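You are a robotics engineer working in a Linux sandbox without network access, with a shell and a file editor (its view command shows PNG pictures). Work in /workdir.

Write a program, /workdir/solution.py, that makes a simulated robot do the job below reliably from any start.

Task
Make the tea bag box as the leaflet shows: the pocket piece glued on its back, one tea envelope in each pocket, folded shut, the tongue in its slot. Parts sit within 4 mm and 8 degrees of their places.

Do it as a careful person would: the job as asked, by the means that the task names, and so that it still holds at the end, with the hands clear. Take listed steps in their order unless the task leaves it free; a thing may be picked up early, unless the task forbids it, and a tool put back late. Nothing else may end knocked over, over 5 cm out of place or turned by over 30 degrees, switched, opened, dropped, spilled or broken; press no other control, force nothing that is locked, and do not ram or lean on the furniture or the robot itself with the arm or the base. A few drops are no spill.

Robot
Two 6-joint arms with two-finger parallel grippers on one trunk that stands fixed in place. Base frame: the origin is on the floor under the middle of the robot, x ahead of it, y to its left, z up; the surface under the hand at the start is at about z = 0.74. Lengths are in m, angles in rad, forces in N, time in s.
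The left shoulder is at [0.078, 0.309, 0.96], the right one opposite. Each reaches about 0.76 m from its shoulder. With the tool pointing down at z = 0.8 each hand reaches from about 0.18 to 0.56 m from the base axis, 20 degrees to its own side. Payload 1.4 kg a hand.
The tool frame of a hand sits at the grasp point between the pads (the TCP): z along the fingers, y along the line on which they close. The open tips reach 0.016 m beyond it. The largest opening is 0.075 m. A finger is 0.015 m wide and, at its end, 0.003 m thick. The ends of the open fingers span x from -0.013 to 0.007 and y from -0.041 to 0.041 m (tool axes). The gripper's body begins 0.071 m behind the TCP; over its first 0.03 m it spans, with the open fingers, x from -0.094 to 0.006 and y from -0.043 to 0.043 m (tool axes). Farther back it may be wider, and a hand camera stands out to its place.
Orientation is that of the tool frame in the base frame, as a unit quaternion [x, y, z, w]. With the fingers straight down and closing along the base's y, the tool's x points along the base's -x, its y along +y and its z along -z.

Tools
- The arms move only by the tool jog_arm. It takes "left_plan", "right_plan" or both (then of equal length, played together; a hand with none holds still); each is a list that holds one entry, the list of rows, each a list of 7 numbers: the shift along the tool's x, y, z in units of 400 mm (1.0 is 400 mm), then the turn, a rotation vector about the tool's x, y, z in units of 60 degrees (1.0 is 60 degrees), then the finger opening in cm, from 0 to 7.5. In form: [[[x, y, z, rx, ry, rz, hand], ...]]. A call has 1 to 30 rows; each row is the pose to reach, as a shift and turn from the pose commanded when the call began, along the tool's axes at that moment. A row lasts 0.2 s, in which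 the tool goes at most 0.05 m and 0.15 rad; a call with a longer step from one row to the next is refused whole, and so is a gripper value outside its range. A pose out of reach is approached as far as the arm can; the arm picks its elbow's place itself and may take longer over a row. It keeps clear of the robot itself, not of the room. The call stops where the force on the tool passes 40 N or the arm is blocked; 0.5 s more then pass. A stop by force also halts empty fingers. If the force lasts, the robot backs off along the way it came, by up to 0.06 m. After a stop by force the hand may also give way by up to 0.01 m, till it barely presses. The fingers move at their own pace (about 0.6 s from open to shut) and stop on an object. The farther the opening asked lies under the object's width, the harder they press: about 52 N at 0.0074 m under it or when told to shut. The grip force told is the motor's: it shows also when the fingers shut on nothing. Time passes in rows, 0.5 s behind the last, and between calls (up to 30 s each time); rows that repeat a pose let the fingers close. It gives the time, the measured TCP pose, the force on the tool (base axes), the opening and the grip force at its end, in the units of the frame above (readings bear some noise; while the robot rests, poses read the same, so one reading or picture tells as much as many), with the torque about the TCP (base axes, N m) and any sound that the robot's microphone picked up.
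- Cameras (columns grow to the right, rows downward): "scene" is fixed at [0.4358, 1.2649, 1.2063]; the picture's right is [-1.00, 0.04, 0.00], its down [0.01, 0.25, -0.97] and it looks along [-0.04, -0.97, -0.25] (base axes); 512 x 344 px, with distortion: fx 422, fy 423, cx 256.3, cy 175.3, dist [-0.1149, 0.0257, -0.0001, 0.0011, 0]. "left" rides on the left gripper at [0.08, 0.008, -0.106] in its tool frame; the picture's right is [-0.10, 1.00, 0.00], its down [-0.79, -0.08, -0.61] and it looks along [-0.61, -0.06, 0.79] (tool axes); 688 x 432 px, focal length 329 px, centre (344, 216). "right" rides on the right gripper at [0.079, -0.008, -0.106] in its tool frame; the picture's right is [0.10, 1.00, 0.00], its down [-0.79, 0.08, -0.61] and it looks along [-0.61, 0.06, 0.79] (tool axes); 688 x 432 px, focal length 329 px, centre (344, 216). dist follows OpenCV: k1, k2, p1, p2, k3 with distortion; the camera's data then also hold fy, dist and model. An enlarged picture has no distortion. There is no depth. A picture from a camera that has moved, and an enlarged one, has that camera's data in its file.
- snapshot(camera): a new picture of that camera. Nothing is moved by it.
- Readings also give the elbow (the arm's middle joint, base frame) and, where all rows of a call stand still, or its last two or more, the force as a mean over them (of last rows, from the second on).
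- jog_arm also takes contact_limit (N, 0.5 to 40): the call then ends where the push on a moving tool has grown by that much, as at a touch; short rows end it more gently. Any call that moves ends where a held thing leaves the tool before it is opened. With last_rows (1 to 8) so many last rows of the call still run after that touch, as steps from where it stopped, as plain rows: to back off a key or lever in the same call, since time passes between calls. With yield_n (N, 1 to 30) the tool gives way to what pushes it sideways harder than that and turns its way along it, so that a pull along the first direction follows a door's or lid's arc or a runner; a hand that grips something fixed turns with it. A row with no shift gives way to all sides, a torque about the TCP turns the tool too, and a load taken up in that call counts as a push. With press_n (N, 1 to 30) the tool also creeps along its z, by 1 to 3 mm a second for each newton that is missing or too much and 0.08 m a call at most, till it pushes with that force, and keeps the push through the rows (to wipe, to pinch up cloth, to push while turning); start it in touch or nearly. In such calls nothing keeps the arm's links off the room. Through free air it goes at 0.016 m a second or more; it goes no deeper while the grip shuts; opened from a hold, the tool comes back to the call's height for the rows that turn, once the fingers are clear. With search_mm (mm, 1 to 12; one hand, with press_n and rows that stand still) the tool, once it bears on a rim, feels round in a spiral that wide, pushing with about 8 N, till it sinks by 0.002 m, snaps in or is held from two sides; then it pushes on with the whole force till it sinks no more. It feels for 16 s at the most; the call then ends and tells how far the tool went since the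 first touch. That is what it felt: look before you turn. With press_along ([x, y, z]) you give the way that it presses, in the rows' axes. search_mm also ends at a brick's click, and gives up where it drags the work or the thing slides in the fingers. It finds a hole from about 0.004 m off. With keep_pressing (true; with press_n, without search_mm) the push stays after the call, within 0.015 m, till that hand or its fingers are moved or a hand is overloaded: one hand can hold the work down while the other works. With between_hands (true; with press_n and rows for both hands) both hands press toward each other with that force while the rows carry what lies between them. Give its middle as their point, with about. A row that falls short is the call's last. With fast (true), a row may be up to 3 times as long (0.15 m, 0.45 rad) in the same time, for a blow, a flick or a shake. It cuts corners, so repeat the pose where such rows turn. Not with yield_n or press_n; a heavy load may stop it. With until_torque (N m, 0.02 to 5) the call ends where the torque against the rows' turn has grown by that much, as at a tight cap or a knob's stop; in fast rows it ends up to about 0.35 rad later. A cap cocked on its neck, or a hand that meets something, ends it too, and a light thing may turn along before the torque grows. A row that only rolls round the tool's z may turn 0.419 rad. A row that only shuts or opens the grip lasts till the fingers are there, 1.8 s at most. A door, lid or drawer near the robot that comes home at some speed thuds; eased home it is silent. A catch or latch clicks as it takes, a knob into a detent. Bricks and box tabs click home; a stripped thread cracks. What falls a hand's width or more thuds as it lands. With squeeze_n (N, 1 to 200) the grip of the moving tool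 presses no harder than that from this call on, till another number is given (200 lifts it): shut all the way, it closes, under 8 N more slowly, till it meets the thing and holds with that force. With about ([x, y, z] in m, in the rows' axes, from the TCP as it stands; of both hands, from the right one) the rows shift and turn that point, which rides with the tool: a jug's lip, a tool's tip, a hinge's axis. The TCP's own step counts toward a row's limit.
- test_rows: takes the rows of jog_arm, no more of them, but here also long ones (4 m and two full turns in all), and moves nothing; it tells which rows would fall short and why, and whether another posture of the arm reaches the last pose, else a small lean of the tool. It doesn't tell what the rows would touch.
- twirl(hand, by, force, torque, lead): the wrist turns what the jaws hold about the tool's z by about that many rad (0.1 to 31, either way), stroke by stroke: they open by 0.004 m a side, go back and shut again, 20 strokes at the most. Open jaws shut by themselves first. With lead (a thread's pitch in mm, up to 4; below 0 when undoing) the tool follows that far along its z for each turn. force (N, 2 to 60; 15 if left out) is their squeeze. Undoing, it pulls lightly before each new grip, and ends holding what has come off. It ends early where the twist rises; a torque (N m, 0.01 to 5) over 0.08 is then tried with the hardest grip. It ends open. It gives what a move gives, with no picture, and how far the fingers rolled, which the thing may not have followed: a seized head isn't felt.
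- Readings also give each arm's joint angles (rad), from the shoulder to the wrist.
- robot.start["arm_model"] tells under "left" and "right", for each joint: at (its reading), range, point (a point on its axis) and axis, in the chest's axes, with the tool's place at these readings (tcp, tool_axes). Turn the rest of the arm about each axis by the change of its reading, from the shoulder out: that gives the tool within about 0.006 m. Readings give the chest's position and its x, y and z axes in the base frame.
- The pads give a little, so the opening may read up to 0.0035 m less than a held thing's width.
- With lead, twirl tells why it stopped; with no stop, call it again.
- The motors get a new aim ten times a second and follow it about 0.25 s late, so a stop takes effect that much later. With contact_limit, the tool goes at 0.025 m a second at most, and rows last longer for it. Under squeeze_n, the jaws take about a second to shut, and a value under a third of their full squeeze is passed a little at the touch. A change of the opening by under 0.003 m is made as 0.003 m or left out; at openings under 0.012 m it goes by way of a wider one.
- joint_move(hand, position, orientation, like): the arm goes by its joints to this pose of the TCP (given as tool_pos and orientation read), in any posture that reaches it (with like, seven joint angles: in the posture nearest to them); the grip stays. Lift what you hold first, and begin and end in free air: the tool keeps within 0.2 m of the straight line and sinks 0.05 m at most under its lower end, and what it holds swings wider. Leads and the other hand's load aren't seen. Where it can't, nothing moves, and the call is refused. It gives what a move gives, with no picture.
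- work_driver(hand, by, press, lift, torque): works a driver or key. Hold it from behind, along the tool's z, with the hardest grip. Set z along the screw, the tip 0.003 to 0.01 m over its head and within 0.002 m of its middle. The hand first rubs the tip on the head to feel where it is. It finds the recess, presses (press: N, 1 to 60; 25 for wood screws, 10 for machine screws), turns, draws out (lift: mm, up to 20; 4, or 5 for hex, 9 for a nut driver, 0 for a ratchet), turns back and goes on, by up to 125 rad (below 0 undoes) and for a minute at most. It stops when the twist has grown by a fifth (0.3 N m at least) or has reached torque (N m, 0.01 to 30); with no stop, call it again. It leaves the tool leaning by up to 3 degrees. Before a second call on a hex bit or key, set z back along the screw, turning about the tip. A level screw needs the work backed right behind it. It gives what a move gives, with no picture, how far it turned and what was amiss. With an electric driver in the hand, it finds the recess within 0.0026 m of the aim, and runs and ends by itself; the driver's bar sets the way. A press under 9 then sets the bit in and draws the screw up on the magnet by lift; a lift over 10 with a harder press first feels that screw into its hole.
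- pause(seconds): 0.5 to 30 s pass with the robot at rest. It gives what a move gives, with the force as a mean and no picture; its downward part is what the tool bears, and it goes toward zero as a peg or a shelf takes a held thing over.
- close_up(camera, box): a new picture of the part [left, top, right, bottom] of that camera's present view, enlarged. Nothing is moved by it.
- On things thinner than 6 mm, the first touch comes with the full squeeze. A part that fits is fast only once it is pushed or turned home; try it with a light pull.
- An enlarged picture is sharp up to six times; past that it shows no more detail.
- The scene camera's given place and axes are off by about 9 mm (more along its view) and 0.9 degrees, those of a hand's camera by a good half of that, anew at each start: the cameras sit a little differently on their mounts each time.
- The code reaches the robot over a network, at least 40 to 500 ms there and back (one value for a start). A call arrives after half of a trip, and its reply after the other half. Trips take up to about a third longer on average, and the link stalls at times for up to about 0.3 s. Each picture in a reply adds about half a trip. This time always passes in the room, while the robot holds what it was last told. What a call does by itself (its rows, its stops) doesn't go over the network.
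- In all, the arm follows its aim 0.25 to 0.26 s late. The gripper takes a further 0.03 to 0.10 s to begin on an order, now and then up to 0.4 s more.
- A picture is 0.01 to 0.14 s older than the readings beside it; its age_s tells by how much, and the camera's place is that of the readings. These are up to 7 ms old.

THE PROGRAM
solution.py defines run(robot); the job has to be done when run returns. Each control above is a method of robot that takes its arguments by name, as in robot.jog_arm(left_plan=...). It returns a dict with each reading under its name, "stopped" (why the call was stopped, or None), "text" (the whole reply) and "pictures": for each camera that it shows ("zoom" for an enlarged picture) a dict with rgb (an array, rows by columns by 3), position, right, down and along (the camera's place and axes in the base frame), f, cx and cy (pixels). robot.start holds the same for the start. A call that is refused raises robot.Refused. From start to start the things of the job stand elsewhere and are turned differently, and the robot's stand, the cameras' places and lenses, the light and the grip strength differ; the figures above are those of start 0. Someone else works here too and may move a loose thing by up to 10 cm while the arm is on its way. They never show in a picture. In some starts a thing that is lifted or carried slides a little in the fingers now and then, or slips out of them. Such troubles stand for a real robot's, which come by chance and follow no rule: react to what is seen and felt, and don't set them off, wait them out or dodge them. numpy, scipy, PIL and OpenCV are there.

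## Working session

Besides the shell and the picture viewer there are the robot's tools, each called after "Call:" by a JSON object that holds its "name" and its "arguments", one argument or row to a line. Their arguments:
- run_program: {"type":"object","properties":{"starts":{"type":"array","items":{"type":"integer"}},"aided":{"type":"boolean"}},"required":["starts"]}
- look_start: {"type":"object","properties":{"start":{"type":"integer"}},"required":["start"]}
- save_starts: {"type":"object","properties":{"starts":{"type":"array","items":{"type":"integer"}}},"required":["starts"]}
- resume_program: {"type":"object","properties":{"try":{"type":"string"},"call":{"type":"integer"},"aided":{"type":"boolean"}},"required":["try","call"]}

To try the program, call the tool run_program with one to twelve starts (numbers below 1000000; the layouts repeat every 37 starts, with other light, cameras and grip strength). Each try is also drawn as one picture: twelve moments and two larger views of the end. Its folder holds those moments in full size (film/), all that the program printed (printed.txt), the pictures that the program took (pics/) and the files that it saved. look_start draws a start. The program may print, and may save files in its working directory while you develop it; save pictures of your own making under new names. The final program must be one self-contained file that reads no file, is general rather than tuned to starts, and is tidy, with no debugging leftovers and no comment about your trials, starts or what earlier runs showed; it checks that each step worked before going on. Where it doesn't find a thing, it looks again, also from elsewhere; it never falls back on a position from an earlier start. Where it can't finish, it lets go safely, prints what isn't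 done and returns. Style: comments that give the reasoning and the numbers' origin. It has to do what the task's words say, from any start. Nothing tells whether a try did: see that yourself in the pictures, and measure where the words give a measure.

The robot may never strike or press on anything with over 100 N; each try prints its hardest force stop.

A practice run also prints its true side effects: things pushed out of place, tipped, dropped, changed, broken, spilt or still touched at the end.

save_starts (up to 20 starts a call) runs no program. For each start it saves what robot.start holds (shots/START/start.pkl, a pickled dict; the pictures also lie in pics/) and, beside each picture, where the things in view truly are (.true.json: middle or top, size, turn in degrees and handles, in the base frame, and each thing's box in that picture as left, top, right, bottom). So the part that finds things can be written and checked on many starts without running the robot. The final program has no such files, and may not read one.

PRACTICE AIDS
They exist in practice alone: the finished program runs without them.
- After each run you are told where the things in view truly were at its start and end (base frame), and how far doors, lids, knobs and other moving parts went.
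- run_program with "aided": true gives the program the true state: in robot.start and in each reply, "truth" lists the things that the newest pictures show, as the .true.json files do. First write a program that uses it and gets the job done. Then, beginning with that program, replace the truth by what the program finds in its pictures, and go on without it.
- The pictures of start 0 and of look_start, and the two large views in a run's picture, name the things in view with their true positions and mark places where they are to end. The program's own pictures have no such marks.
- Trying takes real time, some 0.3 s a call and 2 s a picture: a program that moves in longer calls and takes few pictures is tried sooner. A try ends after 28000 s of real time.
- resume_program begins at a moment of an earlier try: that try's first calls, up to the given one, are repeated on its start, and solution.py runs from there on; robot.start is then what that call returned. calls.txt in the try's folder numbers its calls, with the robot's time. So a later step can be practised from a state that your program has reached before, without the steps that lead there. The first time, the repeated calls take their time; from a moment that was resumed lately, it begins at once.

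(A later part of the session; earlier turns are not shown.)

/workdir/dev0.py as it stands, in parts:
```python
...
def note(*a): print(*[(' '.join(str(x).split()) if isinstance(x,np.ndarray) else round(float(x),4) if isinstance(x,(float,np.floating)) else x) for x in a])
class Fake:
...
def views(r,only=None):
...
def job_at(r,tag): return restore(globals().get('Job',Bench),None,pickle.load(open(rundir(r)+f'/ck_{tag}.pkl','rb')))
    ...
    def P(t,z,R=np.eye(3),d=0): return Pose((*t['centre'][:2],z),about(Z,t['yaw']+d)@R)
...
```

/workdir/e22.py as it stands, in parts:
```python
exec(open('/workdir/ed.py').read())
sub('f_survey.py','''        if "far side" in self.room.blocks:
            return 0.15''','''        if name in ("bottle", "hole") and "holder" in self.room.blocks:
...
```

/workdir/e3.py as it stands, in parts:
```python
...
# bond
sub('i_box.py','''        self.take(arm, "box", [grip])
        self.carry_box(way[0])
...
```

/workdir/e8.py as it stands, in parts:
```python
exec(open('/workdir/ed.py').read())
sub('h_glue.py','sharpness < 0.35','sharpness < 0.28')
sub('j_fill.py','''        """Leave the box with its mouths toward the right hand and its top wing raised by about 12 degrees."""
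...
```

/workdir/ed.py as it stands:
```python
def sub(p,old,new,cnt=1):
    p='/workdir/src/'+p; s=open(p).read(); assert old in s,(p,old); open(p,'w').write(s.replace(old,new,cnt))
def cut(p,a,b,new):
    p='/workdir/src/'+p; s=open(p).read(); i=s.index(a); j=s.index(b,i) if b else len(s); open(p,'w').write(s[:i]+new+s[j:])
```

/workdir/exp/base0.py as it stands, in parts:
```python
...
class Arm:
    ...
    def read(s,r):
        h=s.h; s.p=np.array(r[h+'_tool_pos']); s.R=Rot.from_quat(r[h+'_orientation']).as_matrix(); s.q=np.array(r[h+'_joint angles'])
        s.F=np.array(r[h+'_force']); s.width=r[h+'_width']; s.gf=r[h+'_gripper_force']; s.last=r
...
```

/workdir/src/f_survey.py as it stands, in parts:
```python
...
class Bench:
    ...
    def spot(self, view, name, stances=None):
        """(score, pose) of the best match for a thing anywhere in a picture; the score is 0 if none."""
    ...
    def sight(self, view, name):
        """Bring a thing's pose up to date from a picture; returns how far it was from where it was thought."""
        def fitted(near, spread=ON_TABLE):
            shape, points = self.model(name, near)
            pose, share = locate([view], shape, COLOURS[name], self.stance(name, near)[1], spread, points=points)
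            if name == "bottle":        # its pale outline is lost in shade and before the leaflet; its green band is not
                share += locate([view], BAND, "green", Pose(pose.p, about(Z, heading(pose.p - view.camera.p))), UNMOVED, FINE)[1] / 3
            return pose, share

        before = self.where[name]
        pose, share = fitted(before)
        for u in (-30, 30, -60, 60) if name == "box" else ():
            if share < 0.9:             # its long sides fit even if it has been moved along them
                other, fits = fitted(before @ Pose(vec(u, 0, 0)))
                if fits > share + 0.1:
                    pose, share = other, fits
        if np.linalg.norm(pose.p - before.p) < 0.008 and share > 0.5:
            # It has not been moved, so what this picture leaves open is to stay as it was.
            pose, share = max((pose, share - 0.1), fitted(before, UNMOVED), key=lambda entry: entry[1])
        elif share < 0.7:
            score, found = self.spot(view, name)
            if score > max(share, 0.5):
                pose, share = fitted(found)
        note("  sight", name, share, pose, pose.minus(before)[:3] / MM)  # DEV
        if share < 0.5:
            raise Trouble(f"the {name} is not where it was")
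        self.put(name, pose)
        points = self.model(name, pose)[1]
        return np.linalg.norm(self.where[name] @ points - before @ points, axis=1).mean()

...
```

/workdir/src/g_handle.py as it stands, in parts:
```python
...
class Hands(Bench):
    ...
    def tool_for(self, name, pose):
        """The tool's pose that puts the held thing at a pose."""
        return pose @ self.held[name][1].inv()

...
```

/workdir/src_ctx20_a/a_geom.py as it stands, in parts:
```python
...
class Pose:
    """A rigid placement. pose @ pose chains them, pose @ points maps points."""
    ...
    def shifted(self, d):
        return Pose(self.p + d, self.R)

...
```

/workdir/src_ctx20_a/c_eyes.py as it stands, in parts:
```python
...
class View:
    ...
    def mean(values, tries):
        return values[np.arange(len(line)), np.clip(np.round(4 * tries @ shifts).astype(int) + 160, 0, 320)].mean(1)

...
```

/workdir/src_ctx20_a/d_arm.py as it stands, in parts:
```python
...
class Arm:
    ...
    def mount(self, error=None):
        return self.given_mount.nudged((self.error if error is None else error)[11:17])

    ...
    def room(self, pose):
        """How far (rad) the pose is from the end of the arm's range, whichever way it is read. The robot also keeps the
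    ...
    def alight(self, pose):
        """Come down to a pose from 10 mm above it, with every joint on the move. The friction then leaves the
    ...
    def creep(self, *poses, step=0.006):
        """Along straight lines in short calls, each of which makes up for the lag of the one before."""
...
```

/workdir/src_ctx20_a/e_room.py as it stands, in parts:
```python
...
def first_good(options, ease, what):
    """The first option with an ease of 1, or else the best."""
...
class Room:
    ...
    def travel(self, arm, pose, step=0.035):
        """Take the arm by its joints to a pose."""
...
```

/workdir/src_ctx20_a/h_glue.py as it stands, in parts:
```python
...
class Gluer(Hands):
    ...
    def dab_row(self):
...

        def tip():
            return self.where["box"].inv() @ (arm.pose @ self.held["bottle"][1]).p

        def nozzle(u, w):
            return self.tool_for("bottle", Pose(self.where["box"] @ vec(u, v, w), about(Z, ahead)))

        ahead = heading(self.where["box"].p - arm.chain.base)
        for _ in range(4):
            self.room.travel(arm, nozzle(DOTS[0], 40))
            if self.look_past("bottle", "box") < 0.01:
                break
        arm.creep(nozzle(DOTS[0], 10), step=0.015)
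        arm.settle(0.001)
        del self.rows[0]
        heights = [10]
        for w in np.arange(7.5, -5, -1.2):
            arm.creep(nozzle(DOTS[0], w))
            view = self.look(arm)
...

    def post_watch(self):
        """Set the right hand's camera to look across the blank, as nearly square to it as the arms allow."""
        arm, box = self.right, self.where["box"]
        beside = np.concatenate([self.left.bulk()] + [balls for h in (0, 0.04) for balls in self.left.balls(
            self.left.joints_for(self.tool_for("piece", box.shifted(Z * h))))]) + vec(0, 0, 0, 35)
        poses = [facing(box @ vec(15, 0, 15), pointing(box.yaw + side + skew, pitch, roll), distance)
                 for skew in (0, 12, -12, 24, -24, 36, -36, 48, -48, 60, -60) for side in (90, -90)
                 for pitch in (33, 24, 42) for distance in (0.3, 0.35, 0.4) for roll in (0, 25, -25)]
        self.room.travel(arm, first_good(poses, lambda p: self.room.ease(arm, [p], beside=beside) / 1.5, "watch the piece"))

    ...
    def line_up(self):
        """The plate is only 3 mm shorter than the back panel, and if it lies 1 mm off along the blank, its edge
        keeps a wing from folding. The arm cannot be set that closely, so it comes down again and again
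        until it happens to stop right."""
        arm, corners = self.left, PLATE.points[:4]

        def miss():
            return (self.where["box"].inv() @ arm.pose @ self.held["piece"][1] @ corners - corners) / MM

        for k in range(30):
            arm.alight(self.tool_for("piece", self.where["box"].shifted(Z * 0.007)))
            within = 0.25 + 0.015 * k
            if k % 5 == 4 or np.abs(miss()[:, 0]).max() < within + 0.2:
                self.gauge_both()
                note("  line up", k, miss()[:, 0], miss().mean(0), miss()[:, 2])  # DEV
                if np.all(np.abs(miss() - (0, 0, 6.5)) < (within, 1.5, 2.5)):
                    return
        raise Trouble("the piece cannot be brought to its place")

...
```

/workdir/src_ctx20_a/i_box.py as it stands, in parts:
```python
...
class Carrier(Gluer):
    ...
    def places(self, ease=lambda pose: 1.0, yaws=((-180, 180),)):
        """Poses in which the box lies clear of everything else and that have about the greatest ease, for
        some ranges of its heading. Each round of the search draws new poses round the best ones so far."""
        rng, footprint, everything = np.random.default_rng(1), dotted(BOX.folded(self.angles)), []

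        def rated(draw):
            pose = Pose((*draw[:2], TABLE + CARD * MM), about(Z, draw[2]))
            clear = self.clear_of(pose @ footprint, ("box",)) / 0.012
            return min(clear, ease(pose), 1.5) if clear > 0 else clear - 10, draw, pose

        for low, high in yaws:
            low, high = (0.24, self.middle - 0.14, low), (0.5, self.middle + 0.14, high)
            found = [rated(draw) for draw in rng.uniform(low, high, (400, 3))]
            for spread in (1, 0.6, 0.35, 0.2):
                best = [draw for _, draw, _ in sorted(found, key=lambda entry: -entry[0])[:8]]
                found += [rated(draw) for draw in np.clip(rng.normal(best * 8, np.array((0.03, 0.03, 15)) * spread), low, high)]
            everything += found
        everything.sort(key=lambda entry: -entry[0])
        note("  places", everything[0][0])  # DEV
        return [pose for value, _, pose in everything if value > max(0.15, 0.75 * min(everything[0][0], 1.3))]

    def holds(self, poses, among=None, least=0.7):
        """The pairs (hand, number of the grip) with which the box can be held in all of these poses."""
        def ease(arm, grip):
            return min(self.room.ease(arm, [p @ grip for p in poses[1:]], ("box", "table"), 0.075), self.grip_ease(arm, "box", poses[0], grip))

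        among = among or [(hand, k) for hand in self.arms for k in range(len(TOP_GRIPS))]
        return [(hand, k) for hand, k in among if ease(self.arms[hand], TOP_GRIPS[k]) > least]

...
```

```bash
cd /workdir && cat > e23.py <<'EOF'
exec(open('/workdir/ed.py').read())
sub('i_box.py','''            for spread in (1, 0.6, 0.35, 0.2):
                best =''','''            for spread in (1, 0.6, 0.35, 0.2, 0.8, 0.4, 0.2, 0.1):
                if spread == 0.8 and max(value for value, _, _ in found) > 0.7:
                    break
                best =''')
sub('i_box.py','''Each round of the search draws new poses round the best ones so far."""''','''Each round of the search draws new poses round the best ones so far; where
        the boards leave little room, it goes on for twice as long."""''')
sub('i_box.py','value > max(0.15, 0.75','value > max(0.03, 0.75')
sub('f_survey.py','if fits > share + 0.1:','if fits > max(share + 0.1, 0.85):')
cut('f_survey.py','''        if np.linalg.norm(pose.p - before.p) < 0.008 and share > 0.5:''','''        note("  sight"''','''        unmoved_ = np.linalg.norm(pose.p - before.p) < 0.008 and share > 0.5
        if unmoved_ or share < 0.7:
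            # If it has not been moved, what this picture leaves open is to stay as it was.
            pose, share = max((pose, share - 0.1 * unmoved_), fitted(before, UNMOVED), key=lambda entry: entry[1])
        if not unmoved_ and share < 0.7:
            score, found = self.spot(view, name)
            if score > max(share, 0.5):
                pose, share = fitted(found)
'''.replace('unmoved_','stayed'))
sub('h_glue.py','''        for _ in range(4):
            self.room.travel(arm, self.tool_for("piece", self.where["box"].shifted(Z * 0.025)))
''','''        for _ in range(4):
            self.room.travel(arm, self.over_blank())
''')
sub('h_glue.py','''    def post_watch(self):''','''    def over_blank(self):
        """The tool's pose with the piece 25 mm above its place. If the camera is at the mouths' end, it is drawn
        back, since the pockets would hide the blank's far end."""
        behind = (self.held["piece"][1].inv() @ self.left.mount().p)[0] < 0
        return first_good([self.tool_for("piece", self.where["box"] @ Pose(vec(-u * behind, 0, 25))) for u in (24, 12, 0)],
                          lambda p: 3 * self.room.ease(self.left, [p], ("box", "table")), "hold the piece over the blank")

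    def post_watch(self):''')
sub('h_glue.py','''        for k in range(30):
            arm.alight(''','''        for k in range(30):
            if np.linalg.norm(miss().mean(0)[:2]) > 8:
                arm.creep(self.tool_for("piece", self.where["box"].shifted(Z * 0.017)), step=0.015)
            arm.alight(''')
EOF
python3 e23.py; cat > t130.py <<'EOF'
exec(open('dev0.py').read())
job=job_at('115_start72','s7')
for a in ((0,0,0,0,0),(26,0,13,2,0)):
    job.angles[:]=a; P=job.places(job.fold_ease,[(55,125),(-125,-55)]); print(len(P),P[0],[job.holds([p]) for p in P[:3]])
job=job_at('115_start87','s2'); job.sight(views('115_start87',[173])[173],'bottle')
EOF
python3 t130.py; grep -n "def hover" -r src; grep -n "self.hover" -r src; python3 build.py m1.py
```

```text
  places 0.2029
3 ([318.2 -77.3 741.5] mm, [ 0.   0.  99.5] deg) [[('left', 1), ('left', 3), ('left', 7), ('right', 0), ('right', 2), ('right', 4), ('right', 5), ('right', 6)], [('left', 1), ('left', 3), ('left', 7), ('right', 0), ('right', 2), ('right', 4), ('right', 5), ('right', 6)], [('left', 1), ('left', 3), ('left', 7), ('right', 0), ('right', 2), ('right', 4), ('right', 5), ('right', 6)]]
  places 0.2827
3 ([277.3  -4.6 741.5] mm, [ 0.   0.  90.7] deg) [[('left', 1), ('left', 3), ('left', 5), ('left', 7), ('right', 0), ('right', 2), ('right', 4), ('right', 6)], [('left', 1), ('left', 3), ('left', 5), ('left', 7), ('right', 0), ('right', 2), ('right', 4), ('right', 6)], [('left', 1), ('left', 3), ('left', 5), ('left', 7), ('right', 0), ('right', 2), ('right', 4), ('right', 6)]]
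  sight bottle 0.8451 ([551.2 355.3 761.6] mm, [-0.   0.1 -0.2] deg) [-0.01 0.08 1.02]
src/h_glue.py:199:    def hover(self, name, other, place, stages):
src/j_fill.py:89:        self.hover(name, "box", lambda: self.where["box"] @ way[0], (((37 - LEDGES[pocket][1]) * MM, 0.0013), (0.0, 0.002)))
```

Call:
{"name": "run_program", "arguments": {
  "starts": [72,83,84,87,89,90,91,92,93,73],
  "aided": true
}}

```text
start 72: the program ran to its end; ended at 1247 s after 987 calls; force stops 0; side effects: none; picture: runs/118_start72/film.png
truly, at the start (base frame, m): tea bag box middle [0.318, -0.015, 0.741], turned 157.0 degrees; pleated pocket piece middle [0.262, 0.225, 0.792], turned -90.0 degrees; tea envelope middle [0.411, -0.273, 0.782], turned -82.0 degrees; tea envelope middle [0.233, -0.297, 0.782], turned -82.0 degrees; tea envelope middle [0.322, -0.285, 0.782], turned -82.0 degrees; tea bag box bottom middle [0.344, 0.045, 0.741], turned to 0.0 degrees (shut 90.0, open 0.0); tea bag box top middle [0.292, -0.076, 0.741], turned to 0.0 degrees (shut 90.0, open 0.0); tea bag box flap middle [0.278, -0.108, 0.741], turned to 0.0 degrees (shut 90.0, open 0.0); tea bag box tongue middle [0.271, -0.125, 0.741], turned to 0.0 degrees (shut 90.0, open 0.0); tea bag box front middle [0.369, 0.103, 0.741], turned to 0.0 degrees (shut 90.0, open 0.0); sachet board middle [0.322, -0.285, 0.753], turned -82.0 degrees; craft glue middle [0.405, 0.224, 0.814], turned -90.0 degrees; glue board middle [0.32, 0.225, 0.765], turned -90.0 degrees; leaflet middle [0.681, 0.033, 0.873], turned -90.0 degrees
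truly, at the end (base frame, m): tea bag box middle [0.325, -0.088, 0.741], turned -172.0 degrees; pleated pocket piece middle [0.325, -0.088, 0.759], turned -172.0 degrees; tea envelope middle [0.322, -0.079, 0.754], turned -172.0 degrees; tea envelope middle [0.326, -0.079, 0.763], turned -172.0 degrees; craft glue middle [0.404, 0.224, 0.814], turned -90.0 degrees; sachet board middle [0.322, -0.285, 0.753], turned -82.0 degrees; glue board middle [0.32, 0.225, 0.765], turned -90.0 degrees; tea bag box flap middle [0.329, -0.116, 0.781], turned to 86.6 degrees (shut 90.0, open 0.0); tea bag box top middle [0.332, -0.132, 0.761], turned to 93.2 degrees (shut 90.0, open 0.0); tea bag box tongue middle [0.327, -0.102, 0.776], turned to 92.7 degrees (shut 90.0, open 0.0); tea towel middle [0.526, 0.517, 0.761], its own corners [[0.407, 0.588, 0.747], [0.407, 0.432, 0.759], [0.643, 0.446, 0.747], [0.643, 0.587, 0.747]], 32% lying open; linen tray middle [0.525, 0.515, 0.76], turned -90.0 degrees; tea bag box front middle [0.325, -0.086, 0.778], turned to 91.6 degrees (shut 90.0, open 0.0); tea bag box bottom middle [0.318, -0.042, 0.76], turned to 89.1 degrees (shut 90.0, open 0.0)
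truly, parts that move: tea bag box bottom turns from 90 (shut) to 0 (open) degrees: 0 at the start, 0 to 90.9 on the way, 89.1 at the end; tea bag box top turns from 90 (shut) to 0 (open) degrees: 0 at the start, 0 to 93.6 on the way, 93.2 at the end; tea bag box flap turns from 90 (shut) to 0 (open) degrees: 0 at the start, -0.9 to 89.2 on the way, 86.6 at the end; tea bag box tongue turns from 90 (shut) to 0 (open) degrees: 0 at the start, 0 to 170.2 on the way, 92.7 at the end; tea bag box front turns from 90 (shut) to 0 (open) degrees: 0 at the start, 0 to 91.6 on the way, 91.6 at the end
Trying to spread the glue: the bottle is not where it was.
The box is made.

start 83: the program ran to its end; ended at 1321 s after 1095 calls; force stops 0; side effects: none; picture: runs/118_start83/film.png
truly, at the start (base frame, m): tea bag box middle [0.388, -0.107, 0.741], turned -68.0 degrees; pleated pocket piece middle [0.327, 0.202, 0.792], turned -71.0 degrees; tea envelope middle [0.475, -0.322, 0.782], turned -82.0 degrees; tea envelope middle [0.296, -0.346, 0.782], turned -82.0 degrees; tea envelope middle [0.386, -0.334, 0.782], turned -82.0 degrees; glue board middle [0.381, 0.22, 0.765], turned -71.0 degrees; craft glue middle [0.462, 0.247, 0.814], turned -71.0 degrees; sachet board middle [0.386, -0.334, 0.753], turned -82.0 degrees; linen tray middle [0.575, 0.465, 0.76], turned -90.0 degrees; tea towel middle [0.576, 0.467, 0.761], its own corners [[0.457, 0.538, 0.747], [0.457, 0.382, 0.759], [0.693, 0.396, 0.747], [0.693, 0.537, 0.747]], 32% lying open; tea bag box bottom middle [0.327, -0.131, 0.741], turned to 0.0 degrees (shut 90.0, open 0.0); tea bag box top middle [0.449, -0.082, 0.741], turned to 0.0 degrees (shut 90.0, open 0.0); tea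 bag box front middle [0.268, -0.155, 0.741], turned to 0.0 degrees (shut 90.0, open 0.0); tea bag box flap middle [0.481, -0.069, 0.741], turned to 0.0 degrees (shut 90.0, open 0.0); tea bag box tongue middle [0.499, -0.062, 0.741], turned to 0.0 degrees (shut 90.0, open 0.0)
truly, at the end (base frame, m): tea bag box middle [0.381, -0.06, 0.741], turned -167.0 degrees; pleated pocket piece middle [0.38, -0.061, 0.759], turned -167.0 degrees; tea envelope middle [0.378, -0.052, 0.745], turned -167.0 degrees; tea envelope middle [0.377, -0.052, 0.754], turned -167.0 degrees; tea envelope middle [0.377, -0.052, 0.763], turned -167.0 degrees; sachet board middle [0.386, -0.334, 0.753], turned -82.0 degrees; craft glue middle [0.461, 0.247, 0.814], turned -70.0 degrees; glue board middle [0.381, 0.22, 0.765], turned -71.0 degrees; tea bag box flap middle [0.388, -0.09, 0.78], turned to 91.6 degrees (shut 90.0, open 0.0); tea bag box top middle [0.391, -0.105, 0.761], turned to 90.7 degrees (shut 90.0, open 0.0); tea towel middle [0.576, 0.467, 0.761], its own corners [[0.457, 0.538, 0.747], [0.457, 0.382, 0.759], [0.693, 0.396, 0.747], [0.693, 0.537, 0.747]], 32% lying open; tea bag box tongue middle [0.384, -0.076, 0.775], turned to 92.3 degrees (shut 90.0, open 0.0); linen tray middle [0.575, 0.465, 0.76], turned -90.0 degrees; tea bag box front middle [0.381, -0.06, 0.778], turned to 89.8 degrees (shut 90.0, open 0.0)
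truly, parts that move: tea bag box bottom turns from 90 (shut) to 0 (open) degrees: 0 at the start, 0 to 91 on the way, 90.9 at the end; tea bag box top turns from 90 (shut) to 0 (open) degrees: 0 at the start, 0 to 91.9 on the way, 90.7 at the end; tea bag box front turns from 90 (shut) to 0 (open) degrees: 0 at the start, 0 to 92 on the way, 89.8 at the end; tea bag box flap turns from 90 (shut) to 0 (open) degrees: 0 at the start, -1.4 to 91.6 on the way, 91.6 at the end; tea bag box tongue turns from 90 (shut) to 0 (open) degrees: 0 at the start, 0 to 170.3 on the way, 92.3 at the end
The box is made.

start 84: the program ran to its end; ended at 1368 s after 1076 calls; force stops 0; side effects: none; picture: runs/118_start84/film.png
truly, at the start (base frame, m): tea bag box middle [0.523, 0.105, 0.741], turned 83.0 degrees; pleated pocket piece middle [0.49, 0.435, 0.792], turned -116.0 degrees; tea envelope middle [0.625, -0.125, 0.782], turned -87.0 degrees; tea envelope middle [0.446, -0.135, 0.782], turned -87.0 degrees; tea envelope middle [0.536, -0.13, 0.782], turned -87.0 degrees; tea bag box tongue middle [0.404, 0.119, 0.741], turned to 0.0 degrees (shut 90.0, open 0.0); tea bag box flap middle [0.423, 0.117, 0.741], turned to 0.0 degrees (shut 90.0, open 0.0); tea bag box top middle [0.458, 0.113, 0.741], turned to 0.0 degrees (shut 90.0, open 0.0); craft glue middle [0.618, 0.373, 0.814], turned -116.0 degrees; glue board middle [0.542, 0.409, 0.765], turned -116.0 degrees; tea bag box bottom middle [0.588, 0.097, 0.741], turned to 0.0 degrees (shut 90.0, open 0.0); tea bag box front middle [0.651, 0.09, 0.741], turned to 0.0 degrees (shut 90.0, open 0.0)
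truly, at the end (base frame, m): tea bag box middle [0.439, 0.173, 0.741], turned 2.0 degrees; pleated pocket piece middle [0.44, 0.173, 0.759], turned 2.0 degrees; tea envelope middle [0.44, 0.164, 0.763], turned 2.0 degrees; tea bag box flap middle [0.438, 0.204, 0.78], turned to 92.4 degrees (shut 90.0, open 0.0); tea bag box top middle [0.437, 0.219, 0.761], turned to 89.9 degrees (shut 90.0, open 0.0); tea bag box tongue middle [0.438, 0.189, 0.775], turned to 90.4 degrees (shut 90.0, open 0.0); tea bag box front middle [0.439, 0.172, 0.778], turned to 89.8 degrees (shut 90.0, open 0.0); glue board middle [0.542, 0.409, 0.765], turned -116.0 degrees; tea bag box bottom middle [0.441, 0.127, 0.76], turned to 90.9 degrees (shut 90.0, open 0.0); craft glue middle [0.619, 0.372, 0.814], turned -115.0 degrees; sachet board middle [0.535, -0.13, 0.753], turned -87.0 degrees
truly, parts that move: tea bag box tongue turns from 90 (shut) to 0 (open) degrees: 0 at the start, 0 to 170.5 on the way, 90.4 at the end; tea bag box flap turns from 90 (shut) to 0 (open) degrees: 0 at the start, -1.9 to 92.4 on the way, 92.4 at the end; tea bag box top turns from 90 (shut) to 0 (open) degrees: 0 at the start, 0 to 92 on the way, 89.9 at the end; tea bag box bottom turns from 90 (shut) to 0 (open) degrees: 0 at the start, 0 to 91 on the way, 90.9 at the end; tea bag box front turns from 90 (shut) to 0 (open) degrees: 0 at the start, 0 to 90.3 on the way, 89.8 at the end
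The box is made.

start 87: the program ran to its end; ended at 1381 s after 1067 calls; force stops 0; side effects: none; picture: runs/118_start87/film.png
truly, at the start (base frame, m): tea bag box middle [0.501, 0.066, 0.741], turned 134.0 degrees; pleated pocket piece middle [0.425, 0.306, 0.792], turned -74.0 degrees; tea envelope middle [0.582, -0.16, 0.782], turned -87.0 degrees; tea envelope middle [0.403, -0.171, 0.782], turned -87.0 degrees; tea envelope middle [0.492, -0.165, 0.782], turned -87.0 degrees; sachet board middle [0.492, -0.165, 0.753], turned -87.0 degrees; glue board middle [0.48, 0.322, 0.765], turned -74.0 degrees; tea bag box tongue middle [0.414, -0.017, 0.741], turned to 0.0 degrees (shut 90.0, open 0.0); tea bag box top middle [0.453, 0.02, 0.741], turned to 0.0 degrees (shut 90.0, open 0.0); craft glue middle [0.562, 0.344, 0.814], turned -74.0 degrees; tea bag box flap middle [0.428, -0.004, 0.741], turned to 0.0 degrees (shut 90.0, open 0.0); tea bag box bottom middle [0.548, 0.111, 0.741], turned to 0.0 degrees (shut 90.0, open 0.0); tea bag box front middle [0.594, 0.154, 0.741], turned to 0.0 degrees (shut 90.0, open 0.0)
truly, at the end (base frame, m): tea bag box middle [0.329, 0.066, 0.741], turned 0.0 degrees; pleated pocket piece middle [0.329, 0.066, 0.759], turned -1.0 degrees; tea envelope middle [0.328, 0.057, 0.745], turned -1.0 degrees; tea envelope middle [0.329, 0.083, 0.761], turned -1.0 degrees; tea bag box tongue middle [0.33, 0.184, 0.758], turned to 0.0 degrees (shut 90.0, open 0.0); tea bag box flap middle [0.329, 0.165, 0.753], turned to 1.1 degrees (shut 90.0, open 0.0); glue board middle [0.48, 0.321, 0.765], turned -74.0 degrees; craft glue middle [0.561, 0.344, 0.814], turned -75.0 degrees; tea bag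 box top middle [0.329, 0.131, 0.745], turned to 13.0 degrees (shut 90.0, open 0.0); sachet board middle [0.492, -0.165, 0.753], turned -87.0 degrees; tea bag box front middle [0.328, -0.052, 0.781], turned to 0.8 degrees (shut 90.0, open 0.0); tea bag box bottom middle [0.328, 0.003, 0.75], turned to 28.7 degrees (shut 90.0, open 0.0)
truly, parts that move: tea bag box tongue turns from 90 (shut) to 0 (open) degrees: 0 at the start, 0 to 0 on the way, 0 at the end; tea bag box top turns from 90 (shut) to 0 (open) degrees: 0 at the start, 0 to 32.2 on the way, 13 at the end; tea bag box flap turns from 90 (shut) to 0 (open) degrees: 0 at the start, 0 to 1.3 on the way, 1.1 at the end; tea bag box bottom turns from 90 (shut) to 0 (open) degrees: 0 at the start, 0 to 56.7 on the way, 28.7 at the end; tea bag box front turns from 90 (shut) to 0 (open) degrees: 0 at the start, 0 to 1.1 on the way, 0.8 at the end
Trying to put the green envelope in: the right hand was stopped on its way.
Trying to slide the envelopes home: the purple envelope has not slid home.
Trying to slide the envelopes home: the purple envelope has not slid home.
Trying to slide the envelopes home: the purple envelope has not slid home.
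Trying to slide the envelopes home: the purple envelope has not slid home.
Trying to slide the envelopes home: the purple envelope has not slid home.
Not done: slide the envelopes home; fold the box shut.

start 89: the program ran to its end; ended at 1275 s after 1137 calls; force stops 0; side effects: none; picture: runs/118_start89/film.png
truly, at the start (base frame, m): tea bag box middle [0.495, 0.07, 0.741], turned -112.0 degrees; pleated pocket piece middle [0.39, 0.332, 0.792], turned -89.0 degrees; tea envelope middle [0.566, -0.199, 0.782], turned -92.0 degrees; tea envelope middle [0.386, -0.191, 0.782], turned -92.0 degrees; tea envelope middle [0.476, -0.195, 0.782], turned -92.0 degrees; tea bag box front middle [0.376, 0.119, 0.741], turned to 0.0 degrees (shut 90.0, open 0.0); tea bag box bottom middle [0.434, 0.095, 0.741], turned to 0.0 degrees (shut 90.0, open 0.0); craft glue middle [0.532, 0.333, 0.814], turned -89.0 degrees; glue board middle [0.447, 0.332, 0.765], turned -89.0 degrees; tea bag box top middle [0.556, 0.046, 0.741], turned to 0.0 degrees (shut 90.0, open 0.0); tea bag box flap middle [0.588, 0.032, 0.741], turned to 0.0 degrees (shut 90.0, open 0.0); tea bag box tongue middle [0.606, 0.025, 0.741], turned to 0.0 degrees (shut 90.0, open 0.0); sachet board middle [0.476, -0.195, 0.753], turned -92.0 degrees
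truly, at the end (base frame, m): tea bag box middle [0.368, 0.101, 0.741], turned -2.0 degrees; pleated pocket piece middle [0.368, 0.101, 0.759], turned -2.0 degrees; tea envelope middle [0.369, 0.092, 0.763], turned -2.0 degrees; glue board middle [0.447, 0.332, 0.765], turned -89.0 degrees; craft glue middle [0.532, 0.334, 0.814], turned -90.0 degrees; tea bag box flap middle [0.369, 0.132, 0.78], turned to 92.5 degrees (shut 90.0, open 0.0); tea bag box top middle [0.369, 0.147, 0.761], turned to 89.9 degrees (shut 90.0, open 0.0); tea bag box tongue middle [0.368, 0.118, 0.775], turned to 91.7 degrees (shut 90.0, open 0.0); tea bag box front middle [0.368, 0.101, 0.778], turned to 89.2 degrees (shut 90.0, open 0.0); sachet board middle [0.476, -0.195, 0.753], turned -92.0 degrees; tea bag box bottom middle [0.366, 0.056, 0.76], turned to 91.6 degrees (shut 90.0, open 0.0)
truly, parts that move: tea bag box front turns from 90 (shut) to 0 (open) degrees: 0 at the start, 0 to 89.2 on the way, 89.2 at the end; tea bag box bottom turns from 90 (shut) to 0 (open) degrees: 0 at the start, 0 to 91.7 on the way, 91.6 at the end; tea bag box top turns from 90 (shut) to 0 (open) degrees: 0 at the start, 0 to 91.3 on the way, 89.9 at the end; tea bag box flap turns from 90 (shut) to 0 (open) degrees: 0 at the start, -0.9 to 92.5 on the way, 92.5 at the end; tea bag box tongue turns from 90 (shut) to 0 (open) degrees: 0 at the start, 0 to 169.6 on the way, 91.7 at the end
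The box is made.

start 90: the program ran to its end; ended at 1168 s after 1056 calls; force stops 0; side effects: none; picture: runs/118_start90/film.png
truly, at the start (base frame, m): tea bag box middle [0.474, -0.082, 0.741], turned 53.0 degrees; pleated pocket piece middle [0.413, 0.212, 0.792], turned -66.0 degrees; tea envelope middle [0.583, -0.325, 0.782], turned -83.0 degrees; tea envelope middle [0.405, -0.346, 0.782], turned -83.0 degrees; tea envelope middle [0.494, -0.335, 0.782], turned -83.0 degrees; tea bag box tongue middle [0.378, -0.01, 0.741], turned to 0.0 degrees (shut 90.0, open 0.0); tea bag box flap middle [0.394, -0.021, 0.741], turned to 0.0 degrees (shut 90.0, open 0.0); tea bag box top middle [0.421, -0.042, 0.741], turned to 0.0 degrees (shut 90.0, open 0.0); tea bag box bottom middle [0.526, -0.122, 0.741], turned to 0.0 degrees (shut 90.0, open 0.0); glue board middle [0.466, 0.236, 0.765], turned -66.0 degrees; craft glue middle [0.543, 0.271, 0.814], turned -66.0 degrees; tea bag box front middle [0.576, -0.16, 0.741], turned to 0.0 degrees (shut 90.0, open 0.0); sachet board middle [0.494, -0.335, 0.753], turned -83.0 degrees
truly, at the end (base frame, m): tea bag box middle [0.383, -0.057, 0.741], turned 19.0 degrees; pleated pocket piece middle [0.384, -0.057, 0.759], turned 18.0 degrees; tea envelope middle [0.387, -0.065, 0.763], turned 18.0 degrees; sachet board middle [0.494, -0.335, 0.753], turned -83.0 degrees; craft glue middle [0.543, 0.27, 0.814], turned -66.0 degrees; glue board middle [0.466, 0.236, 0.765], turned -66.0 degrees; tea bag box bottom middle [0.397, -0.1, 0.76], turned to 91.2 degrees (shut 90.0, open 0.0); tea bag box front middle [0.383, -0.058, 0.778], turned to 89.6 degrees (shut 90.0, open 0.0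); tea bag box tongue middle [0.378, -0.043, 0.775], turned to 72.5 degrees (shut 90.0, open 0.0); tea bag box flap middle [0.373, -0.028, 0.78], turned to 92.2 degrees (shut 90.0, open 0.0); tea bag box top middle [0.368, -0.014, 0.761], turned to 90.2 degrees (shut 90.0, open 0.0)
truly, parts that move: tea bag box tongue turns from 90 (shut) to 0 (open) degrees: 0 at the start, 0 to 159.9 on the way, 72.5 at the end; tea bag box flap turns from 90 (shut) to 0 (open) degrees: 0 at the start, -1.4 to 92.2 on the way, 92.2 at the end; tea bag box top turns from 90 (shut) to 0 (open) degrees: 0 at the start, 0 to 91.7 on the way, 90.2 at the end; tea bag box bottom turns from 90 (shut) to 0 (open) degrees: 0 at the start, 0 to 91.2 on the way, 91.2 at the end; tea bag box front turns from 90 (shut) to 0 (open) degrees: 0 at the start, 0 to 89.6 on the way, 89.6 at the end
The box is made.

start 91: the program ran to its end; ended at 1159 s after 990 calls; force stops 0; side effects: none; picture: runs/118_start91/film.png
truly, at the start (base frame, m): tea bag box middle [0.406, 0.016, 0.741], turned 3.0 degrees; pleated pocket piece middle [0.347, 0.267, 0.792], turned -91.0 degrees; tea envelope middle [0.516, -0.241, 0.782], turned -88.0 degrees; tea envelope middle [0.336, -0.246, 0.782], turned -88.0 degrees; tea envelope middle [0.426, -0.244, 0.782], turned -88.0 degrees; sachet board middle [0.426, -0.244, 0.753], turned -88.0 degrees; tea bag box front middle [0.412, -0.112, 0.741], turned to 0.0 degrees (shut 90.0, open 0.0); tea bag box top middle [0.403, 0.082, 0.741], turned to 0.0 degrees (shut 90.0, open 0.0); tea bag box flap middle [0.402, 0.117, 0.741], turned to 0.0 degrees (shut 90.0, open 0.0); tea bag box tongue middle [0.401, 0.136, 0.741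], turned to 0.0 degrees (shut 90.0, open 0.0); tea bag box bottom middle [0.409, -0.049, 0.741], turned to 0.0 degrees (shut 90.0, open 0.0); craft glue middle [0.49, 0.265, 0.814], turned -91.0 degrees; glue board middle [0.405, 0.266, 0.765], turned -91.0 degrees
truly, at the end (base frame, m): tea bag box middle [0.388, 0.007, 0.741], turned -160.0 degrees; pleated pocket piece middle [0.388, 0.007, 0.759], turned -161.0 degrees; tea envelope middle [0.387, 0.016, 0.745], turned -161.0 degrees; tea envelope middle [0.387, 0.016, 0.754], turned -161.0 degrees; tea envelope middle [0.385, 0.016, 0.763], turned -161.0 degrees; glue board middle [0.405, 0.267, 0.765], turned -91.0 degrees; craft glue middle [0.491, 0.266, 0.814], turned -91.0 degrees; sachet board middle [0.426, -0.243, 0.753], turned -88.0 degrees; tea bag box bottom middle [0.373, 0.05, 0.76], turned to 91.5 degrees (shut 90.0, open 0.0); tea bag box top middle [0.404, -0.037, 0.761], turned to 88.7 degrees (shut 90.0, open 0.0); tea bag box flap middle [0.399, -0.023, 0.78], turned to 93.6 degrees (shut 90.0, open 0.0)
truly, parts that move: tea bag box front turns from 90 (shut) to 0 (open) degrees: 0 at the start, 0 to 90 on the way, 89.3 at the end; tea bag box top turns from 90 (shut) to 0 (open) degrees: 0 at the start, 0 to 91.4 on the way, 88.7 at the end; tea bag box flap turns from 90 (shut) to 0 (open) degrees: 0 at the start, -1.1 to 93.6 on the way, 93.6 at the end; tea bag box tongue turns from 90 (shut) to 0 (open) degrees: 0 at the start, 0 to 169.4 on the way, 92.4 at the end; tea bag box bottom turns from 90 (shut) to 0 (open) degrees: 0 at the start, 0 to 91.5 on the way, 91.5 at the end
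The box is made.

start 92: the program ran to its end; ended at 1608 s after 1033 calls; force stops 0; side effects: none; picture: runs/118_start92/film.png
truly, at the start (base frame, m): tea bag box middle [0.357, 0.061, 0.741], turned 107.0 degrees; pleated pocket piece middle [0.279, 0.31, 0.792], turned -74.0 degrees; tea envelope middle [0.41, -0.249, 0.782], turned -99.0 degrees; tea envelope middle [0.233, -0.22, 0.782], turned -99.0 degrees; tea envelope middle [0.322, -0.235, 0.782], turned -99.0 degrees; sachet board middle [0.322, -0.235, 0.753], turned -99.0 degrees; tea bag box top middle [0.294, 0.042, 0.741], turned to 0.0 degrees (shut 90.0, open 0.0); tea bag box flap middle [0.261, 0.032, 0.741], turned to 0.0 degrees (shut 90.0, open 0.0); tea bag box bottom middle [0.419, 0.08, 0.741], turned to 0.0 degrees (shut 90.0, open 0.0); tea bag box front middle [0.48, 0.099, 0.741], turned to 0.0 degrees (shut 90.0, open 0.0); craft glue middle [0.417, 0.349, 0.814], turned -74.0 degrees; glue board middle [0.335, 0.326, 0.765], turned -74.0 degrees; leaflet middle [0.664, -0.002, 0.873], turned -98.0 degrees
truly, at the end (base frame, m): tea bag box middle [0.374, 0.015, 0.741], turned -5.0 degrees; pleated pocket piece middle [0.375, 0.015, 0.759], turned -5.0 degrees; tea envelope middle [0.372, 0.007, 0.763], turned -5.0 degrees; craft glue middle [0.416, 0.348, 0.814], turned -75.0 degrees; glue board middle [0.335, 0.326, 0.765], turned -74.0 degrees; sachet board middle [0.322, -0.235, 0.753], turned -99.0 degrees; tea towel middle [0.526, 0.567, 0.761], its own corners [[0.407, 0.638, 0.747], [0.407, 0.482, 0.759], [0.643, 0.496, 0.747], [0.643, 0.637, 0.747]], 32% lying open; linen tray middle [0.525, 0.565, 0.76], turned -90.0 degrees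; tea bag box top middle [0.379, 0.061, 0.761], turned to 90.6 degrees (shut 90.0, open 0.0); tea bag box flap middle [0.377, 0.046, 0.78], turned to 91.7 degrees (shut 90.0, open 0.0); tea bag box bottom middle [0.37, -0.03, 0.76], turned to 90.9 degrees (shut 90.0, open 0.0); tea bag box tongue middle [0.376, 0.03, 0.775], turned to 73.8 degrees (shut 90.0, open 0.0); tea bag box front middle [0.374, 0.014, 0.778], turned to 89.9 degrees (shut 90.0, open 0.0)
truly, parts that move: tea bag box top turns from 90 (shut) to 0 (open) degrees: 0 at the start, 0 to 92 on the way, 90.6 at the end; tea bag box flap turns from 90 (shut) to 0 (open) degrees: 0 at the start, -1.7 to 91.7 on the way, 91.7 at the end; tea bag box bottom turns from 90 (shut) to 0 (open) degrees: 0 at the start, 0 to 91 on the way, 90.9 at the end; tea bag box front turns from 90 (shut) to 0 (open) degrees: 0 at the start, -0.3 to 90.1 on the way, 89.9 at the end; tea bag box tongue turns from 90 (shut) to 0 (open) degrees: 0 at the start, 0 to 141.6 on the way, 73.8 at the end
The box is made.

start 93: the program ran to its end; ended at 1175 s after 1029 calls; force stops 0; side effects: none; picture: runs/118_start93/film.png
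truly, at the start (base frame, m): tea bag box middle [0.316, 0.14, 0.741], turned 118.0 degrees; pleated pocket piece middle [0.288, 0.36, 0.792], turned -83.0 degrees; tea envelope middle [0.413, -0.099, 0.782], turned -78.0 degrees; tea envelope middle [0.325, -0.118, 0.782], turned -78.0 degrees; craft glue middle [0.43, 0.378, 0.814], turned -83.0 degrees; sachet board middle [0.325, -0.118, 0.753], turned -78.0 degrees; tea bag box front middle [0.429, 0.2, 0.741], turned to 0.0 degrees (shut 90.0, open 0.0); tea bag box bottom middle [0.373, 0.17, 0.741], turned to 0.0 degrees (shut 90.0, open 0.0); glue board middle [0.345, 0.367, 0.765], turned -83.0 degrees; tea bag box top middle [0.258, 0.109, 0.741], turned to 0.0 degrees (shut 90.0, open 0.0); tea bag box flap middle [0.227, 0.092, 0.741], turned to 0.0 degrees (shut 90.0, open 0.0); leaflet middle [0.664, 0.116, 0.873], turned -91.0 degrees
truly, at the end (base frame, m): tea bag box middle [0.33, 0.155, 0.741], turned 8.0 degrees; pleated pocket piece middle [0.331, 0.155, 0.759], turned 8.0 degrees; tea envelope middle [0.333, 0.146, 0.763], turned 8.0 degrees; craft glue middle [0.43, 0.378, 0.814], turned -83.0 degrees; glue board middle [0.345, 0.367, 0.765], turned -83.0 degrees; tea bag box flap middle [0.326, 0.185, 0.78], turned to 91.9 degrees (shut 90.0, open 0.0); tea bag box top middle [0.324, 0.2, 0.761], turned to 90.5 degrees (shut 90.0, open 0.0); tea bag box tongue middle [0.328, 0.17, 0.775], turned to 77.8 degrees (shut 90.0, open 0.0); tea bag box front middle [0.33, 0.154, 0.778], turned to 89.4 degrees (shut 90.0, open 0.0); tea bag box bottom middle [0.336, 0.11, 0.76], turned to 91.3 degrees (shut 90.0, open 0.0); sachet board middle [0.325, -0.118, 0.753], turned -78.0 degrees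; linen tray middle [0.525, 0.665, 0.76], turned -90.0 degrees
truly, parts that move: tea bag box front turns from 90 (shut) to 0 (open) degrees: 0 at the start, 0 to 90.5 on the way, 89.4 at the end; tea bag box bottom turns from 90 (shut) to 0 (open) degrees: 0 at the start, 0 to 91.4 on the way, 91.3 at the end; tea bag box top turns from 90 (shut) to 0 (open) degrees: 0 at the start, 0 to 91.5 on the way, 90.5 at the end; tea bag box flap turns from 90 (shut) to 0 (open) degrees: 0 at the start, -0.6 to 91.9 on the way, 91.9 at the end; tea bag box tongue turns from 90 (shut) to 0 (open) degrees: 0 at the start, 0 to 160.1 on the way, 77.8 at the end
The box is made.

start 73: the program ran to its end; ended at 1096 s after 990 calls; force stops 0; side effects: none; picture: runs/118_start73/film.png
truly, at the start (base frame, m): tea bag box middle [0.415, -0.041, 0.741], turned -174.0 degrees; pleated pocket piece middle [0.372, 0.254, 0.792], turned -95.0 degrees; tea envelope middle [0.468, -0.299, 0.782], turned -83.0 degrees; tea envelope middle [0.289, -0.32, 0.782], turned -83.0 degrees; tea envelope middle [0.378, -0.309, 0.782], turned -83.0 degrees; sachet board middle [0.378, -0.309, 0.753], turned -83.0 degrees; tea bag box tongue middle [0.427, -0.161, 0.741], turned to 0.0 degrees (shut 90.0, open 0.0); glue board middle [0.43, 0.249, 0.765], turned -95.0 degrees; craft glue middle [0.515, 0.242, 0.814], turned -95.0 degrees; tea bag box flap middle [0.425, -0.141, 0.741], turned to 0.0 degrees (shut 90.0, open 0.0); tea bag box top middle [0.422, -0.107, 0.741], turned to 0.0 degrees (shut 90.0, open 0.0); tea towel middle [0.576, 0.467, 0.761], its own corners [[0.457, 0.538, 0.747], [0.457, 0.382, 0.759], [0.693, 0.396, 0.747], [0.693,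 0.537, 0.747]], 32% lying open; linen tray middle [0.575, 0.465, 0.76], turned -90.0 degrees; tea bag box front middle [0.402, 0.087, 0.741], turned to 0.0 degrees (shut 90.0, open 0.0); tea bag box bottom middle [0.409, 0.024, 0.741], turned to 0.0 degrees (shut 90.0, open 0.0); leaflet middle [0.711, -0.177, 0.873], turned -73.0 degrees
truly, at the end (base frame, m): tea bag box middle [0.374, -0.026, 0.741], turned -171.0 degrees; pleated pocket piece middle [0.375, -0.026, 0.759], turned -171.0 degrees; tea envelope middle [0.373, -0.018, 0.763], turned -171.0 degrees; sachet board middle [0.378, -0.309, 0.753], turned -83.0 degrees; glue board middle [0.43, 0.249, 0.765], turned -95.0 degrees; craft glue middle [0.514, 0.242, 0.814], turned -95.0 degrees; tea towel middle [0.576, 0.467, 0.761], its own corners [[0.457, 0.538, 0.747], [0.457, 0.382, 0.759], [0.693, 0.396, 0.747], [0.693, 0.537, 0.747]], 32% lying open; linen tray middle [0.575, 0.465, 0.76], turned -90.0 degrees; tea bag box top middle [0.381, -0.071, 0.761], turned to 91.1 degrees (shut 90.0, open 0.0); tea bag box flap middle [0.379, -0.056, 0.78], turned to 90.3 degrees (shut 90.0, open 0.0); tea bag box tongue middle [0.376, -0.041, 0.776], turned to 90.4 degrees (shut 90.0, open 0.0); tea bag box front middle [0.374, -0.026, 0.778], turned to 89.5 degrees (shut 90.0, open 0.0); tea bag box bottom middle [0.366, 0.019, 0.76], turned to 91.2 degrees (shut 90.0, open 0.0)
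truly, parts that move: tea bag box tongue turns from 90 (shut) to 0 (open) degrees: 0 at the start, 0 to 163.1 on the way, 90.4 at the end; tea bag box flap turns from 90 (shut) to 0 (open) degrees: 0 at the start, -0.5 to 90.3 on the way, 90.3 at the end; tea bag box top turns from 90 (shut) to 0 (open) degrees: 0 at the start, 0 to 91.6 on the way, 91.1 at the end; tea bag box front turns from 90 (shut) to 0 (open) degrees: 0 at the start, -0.1 to 89.9 on the way, 89.5 at the end; tea bag box bottom turns from 90 (shut) to 0 (open) degrees: 0 at the start, 0 to 91.3 on the way, 91.2 at the end
The box is made.
```

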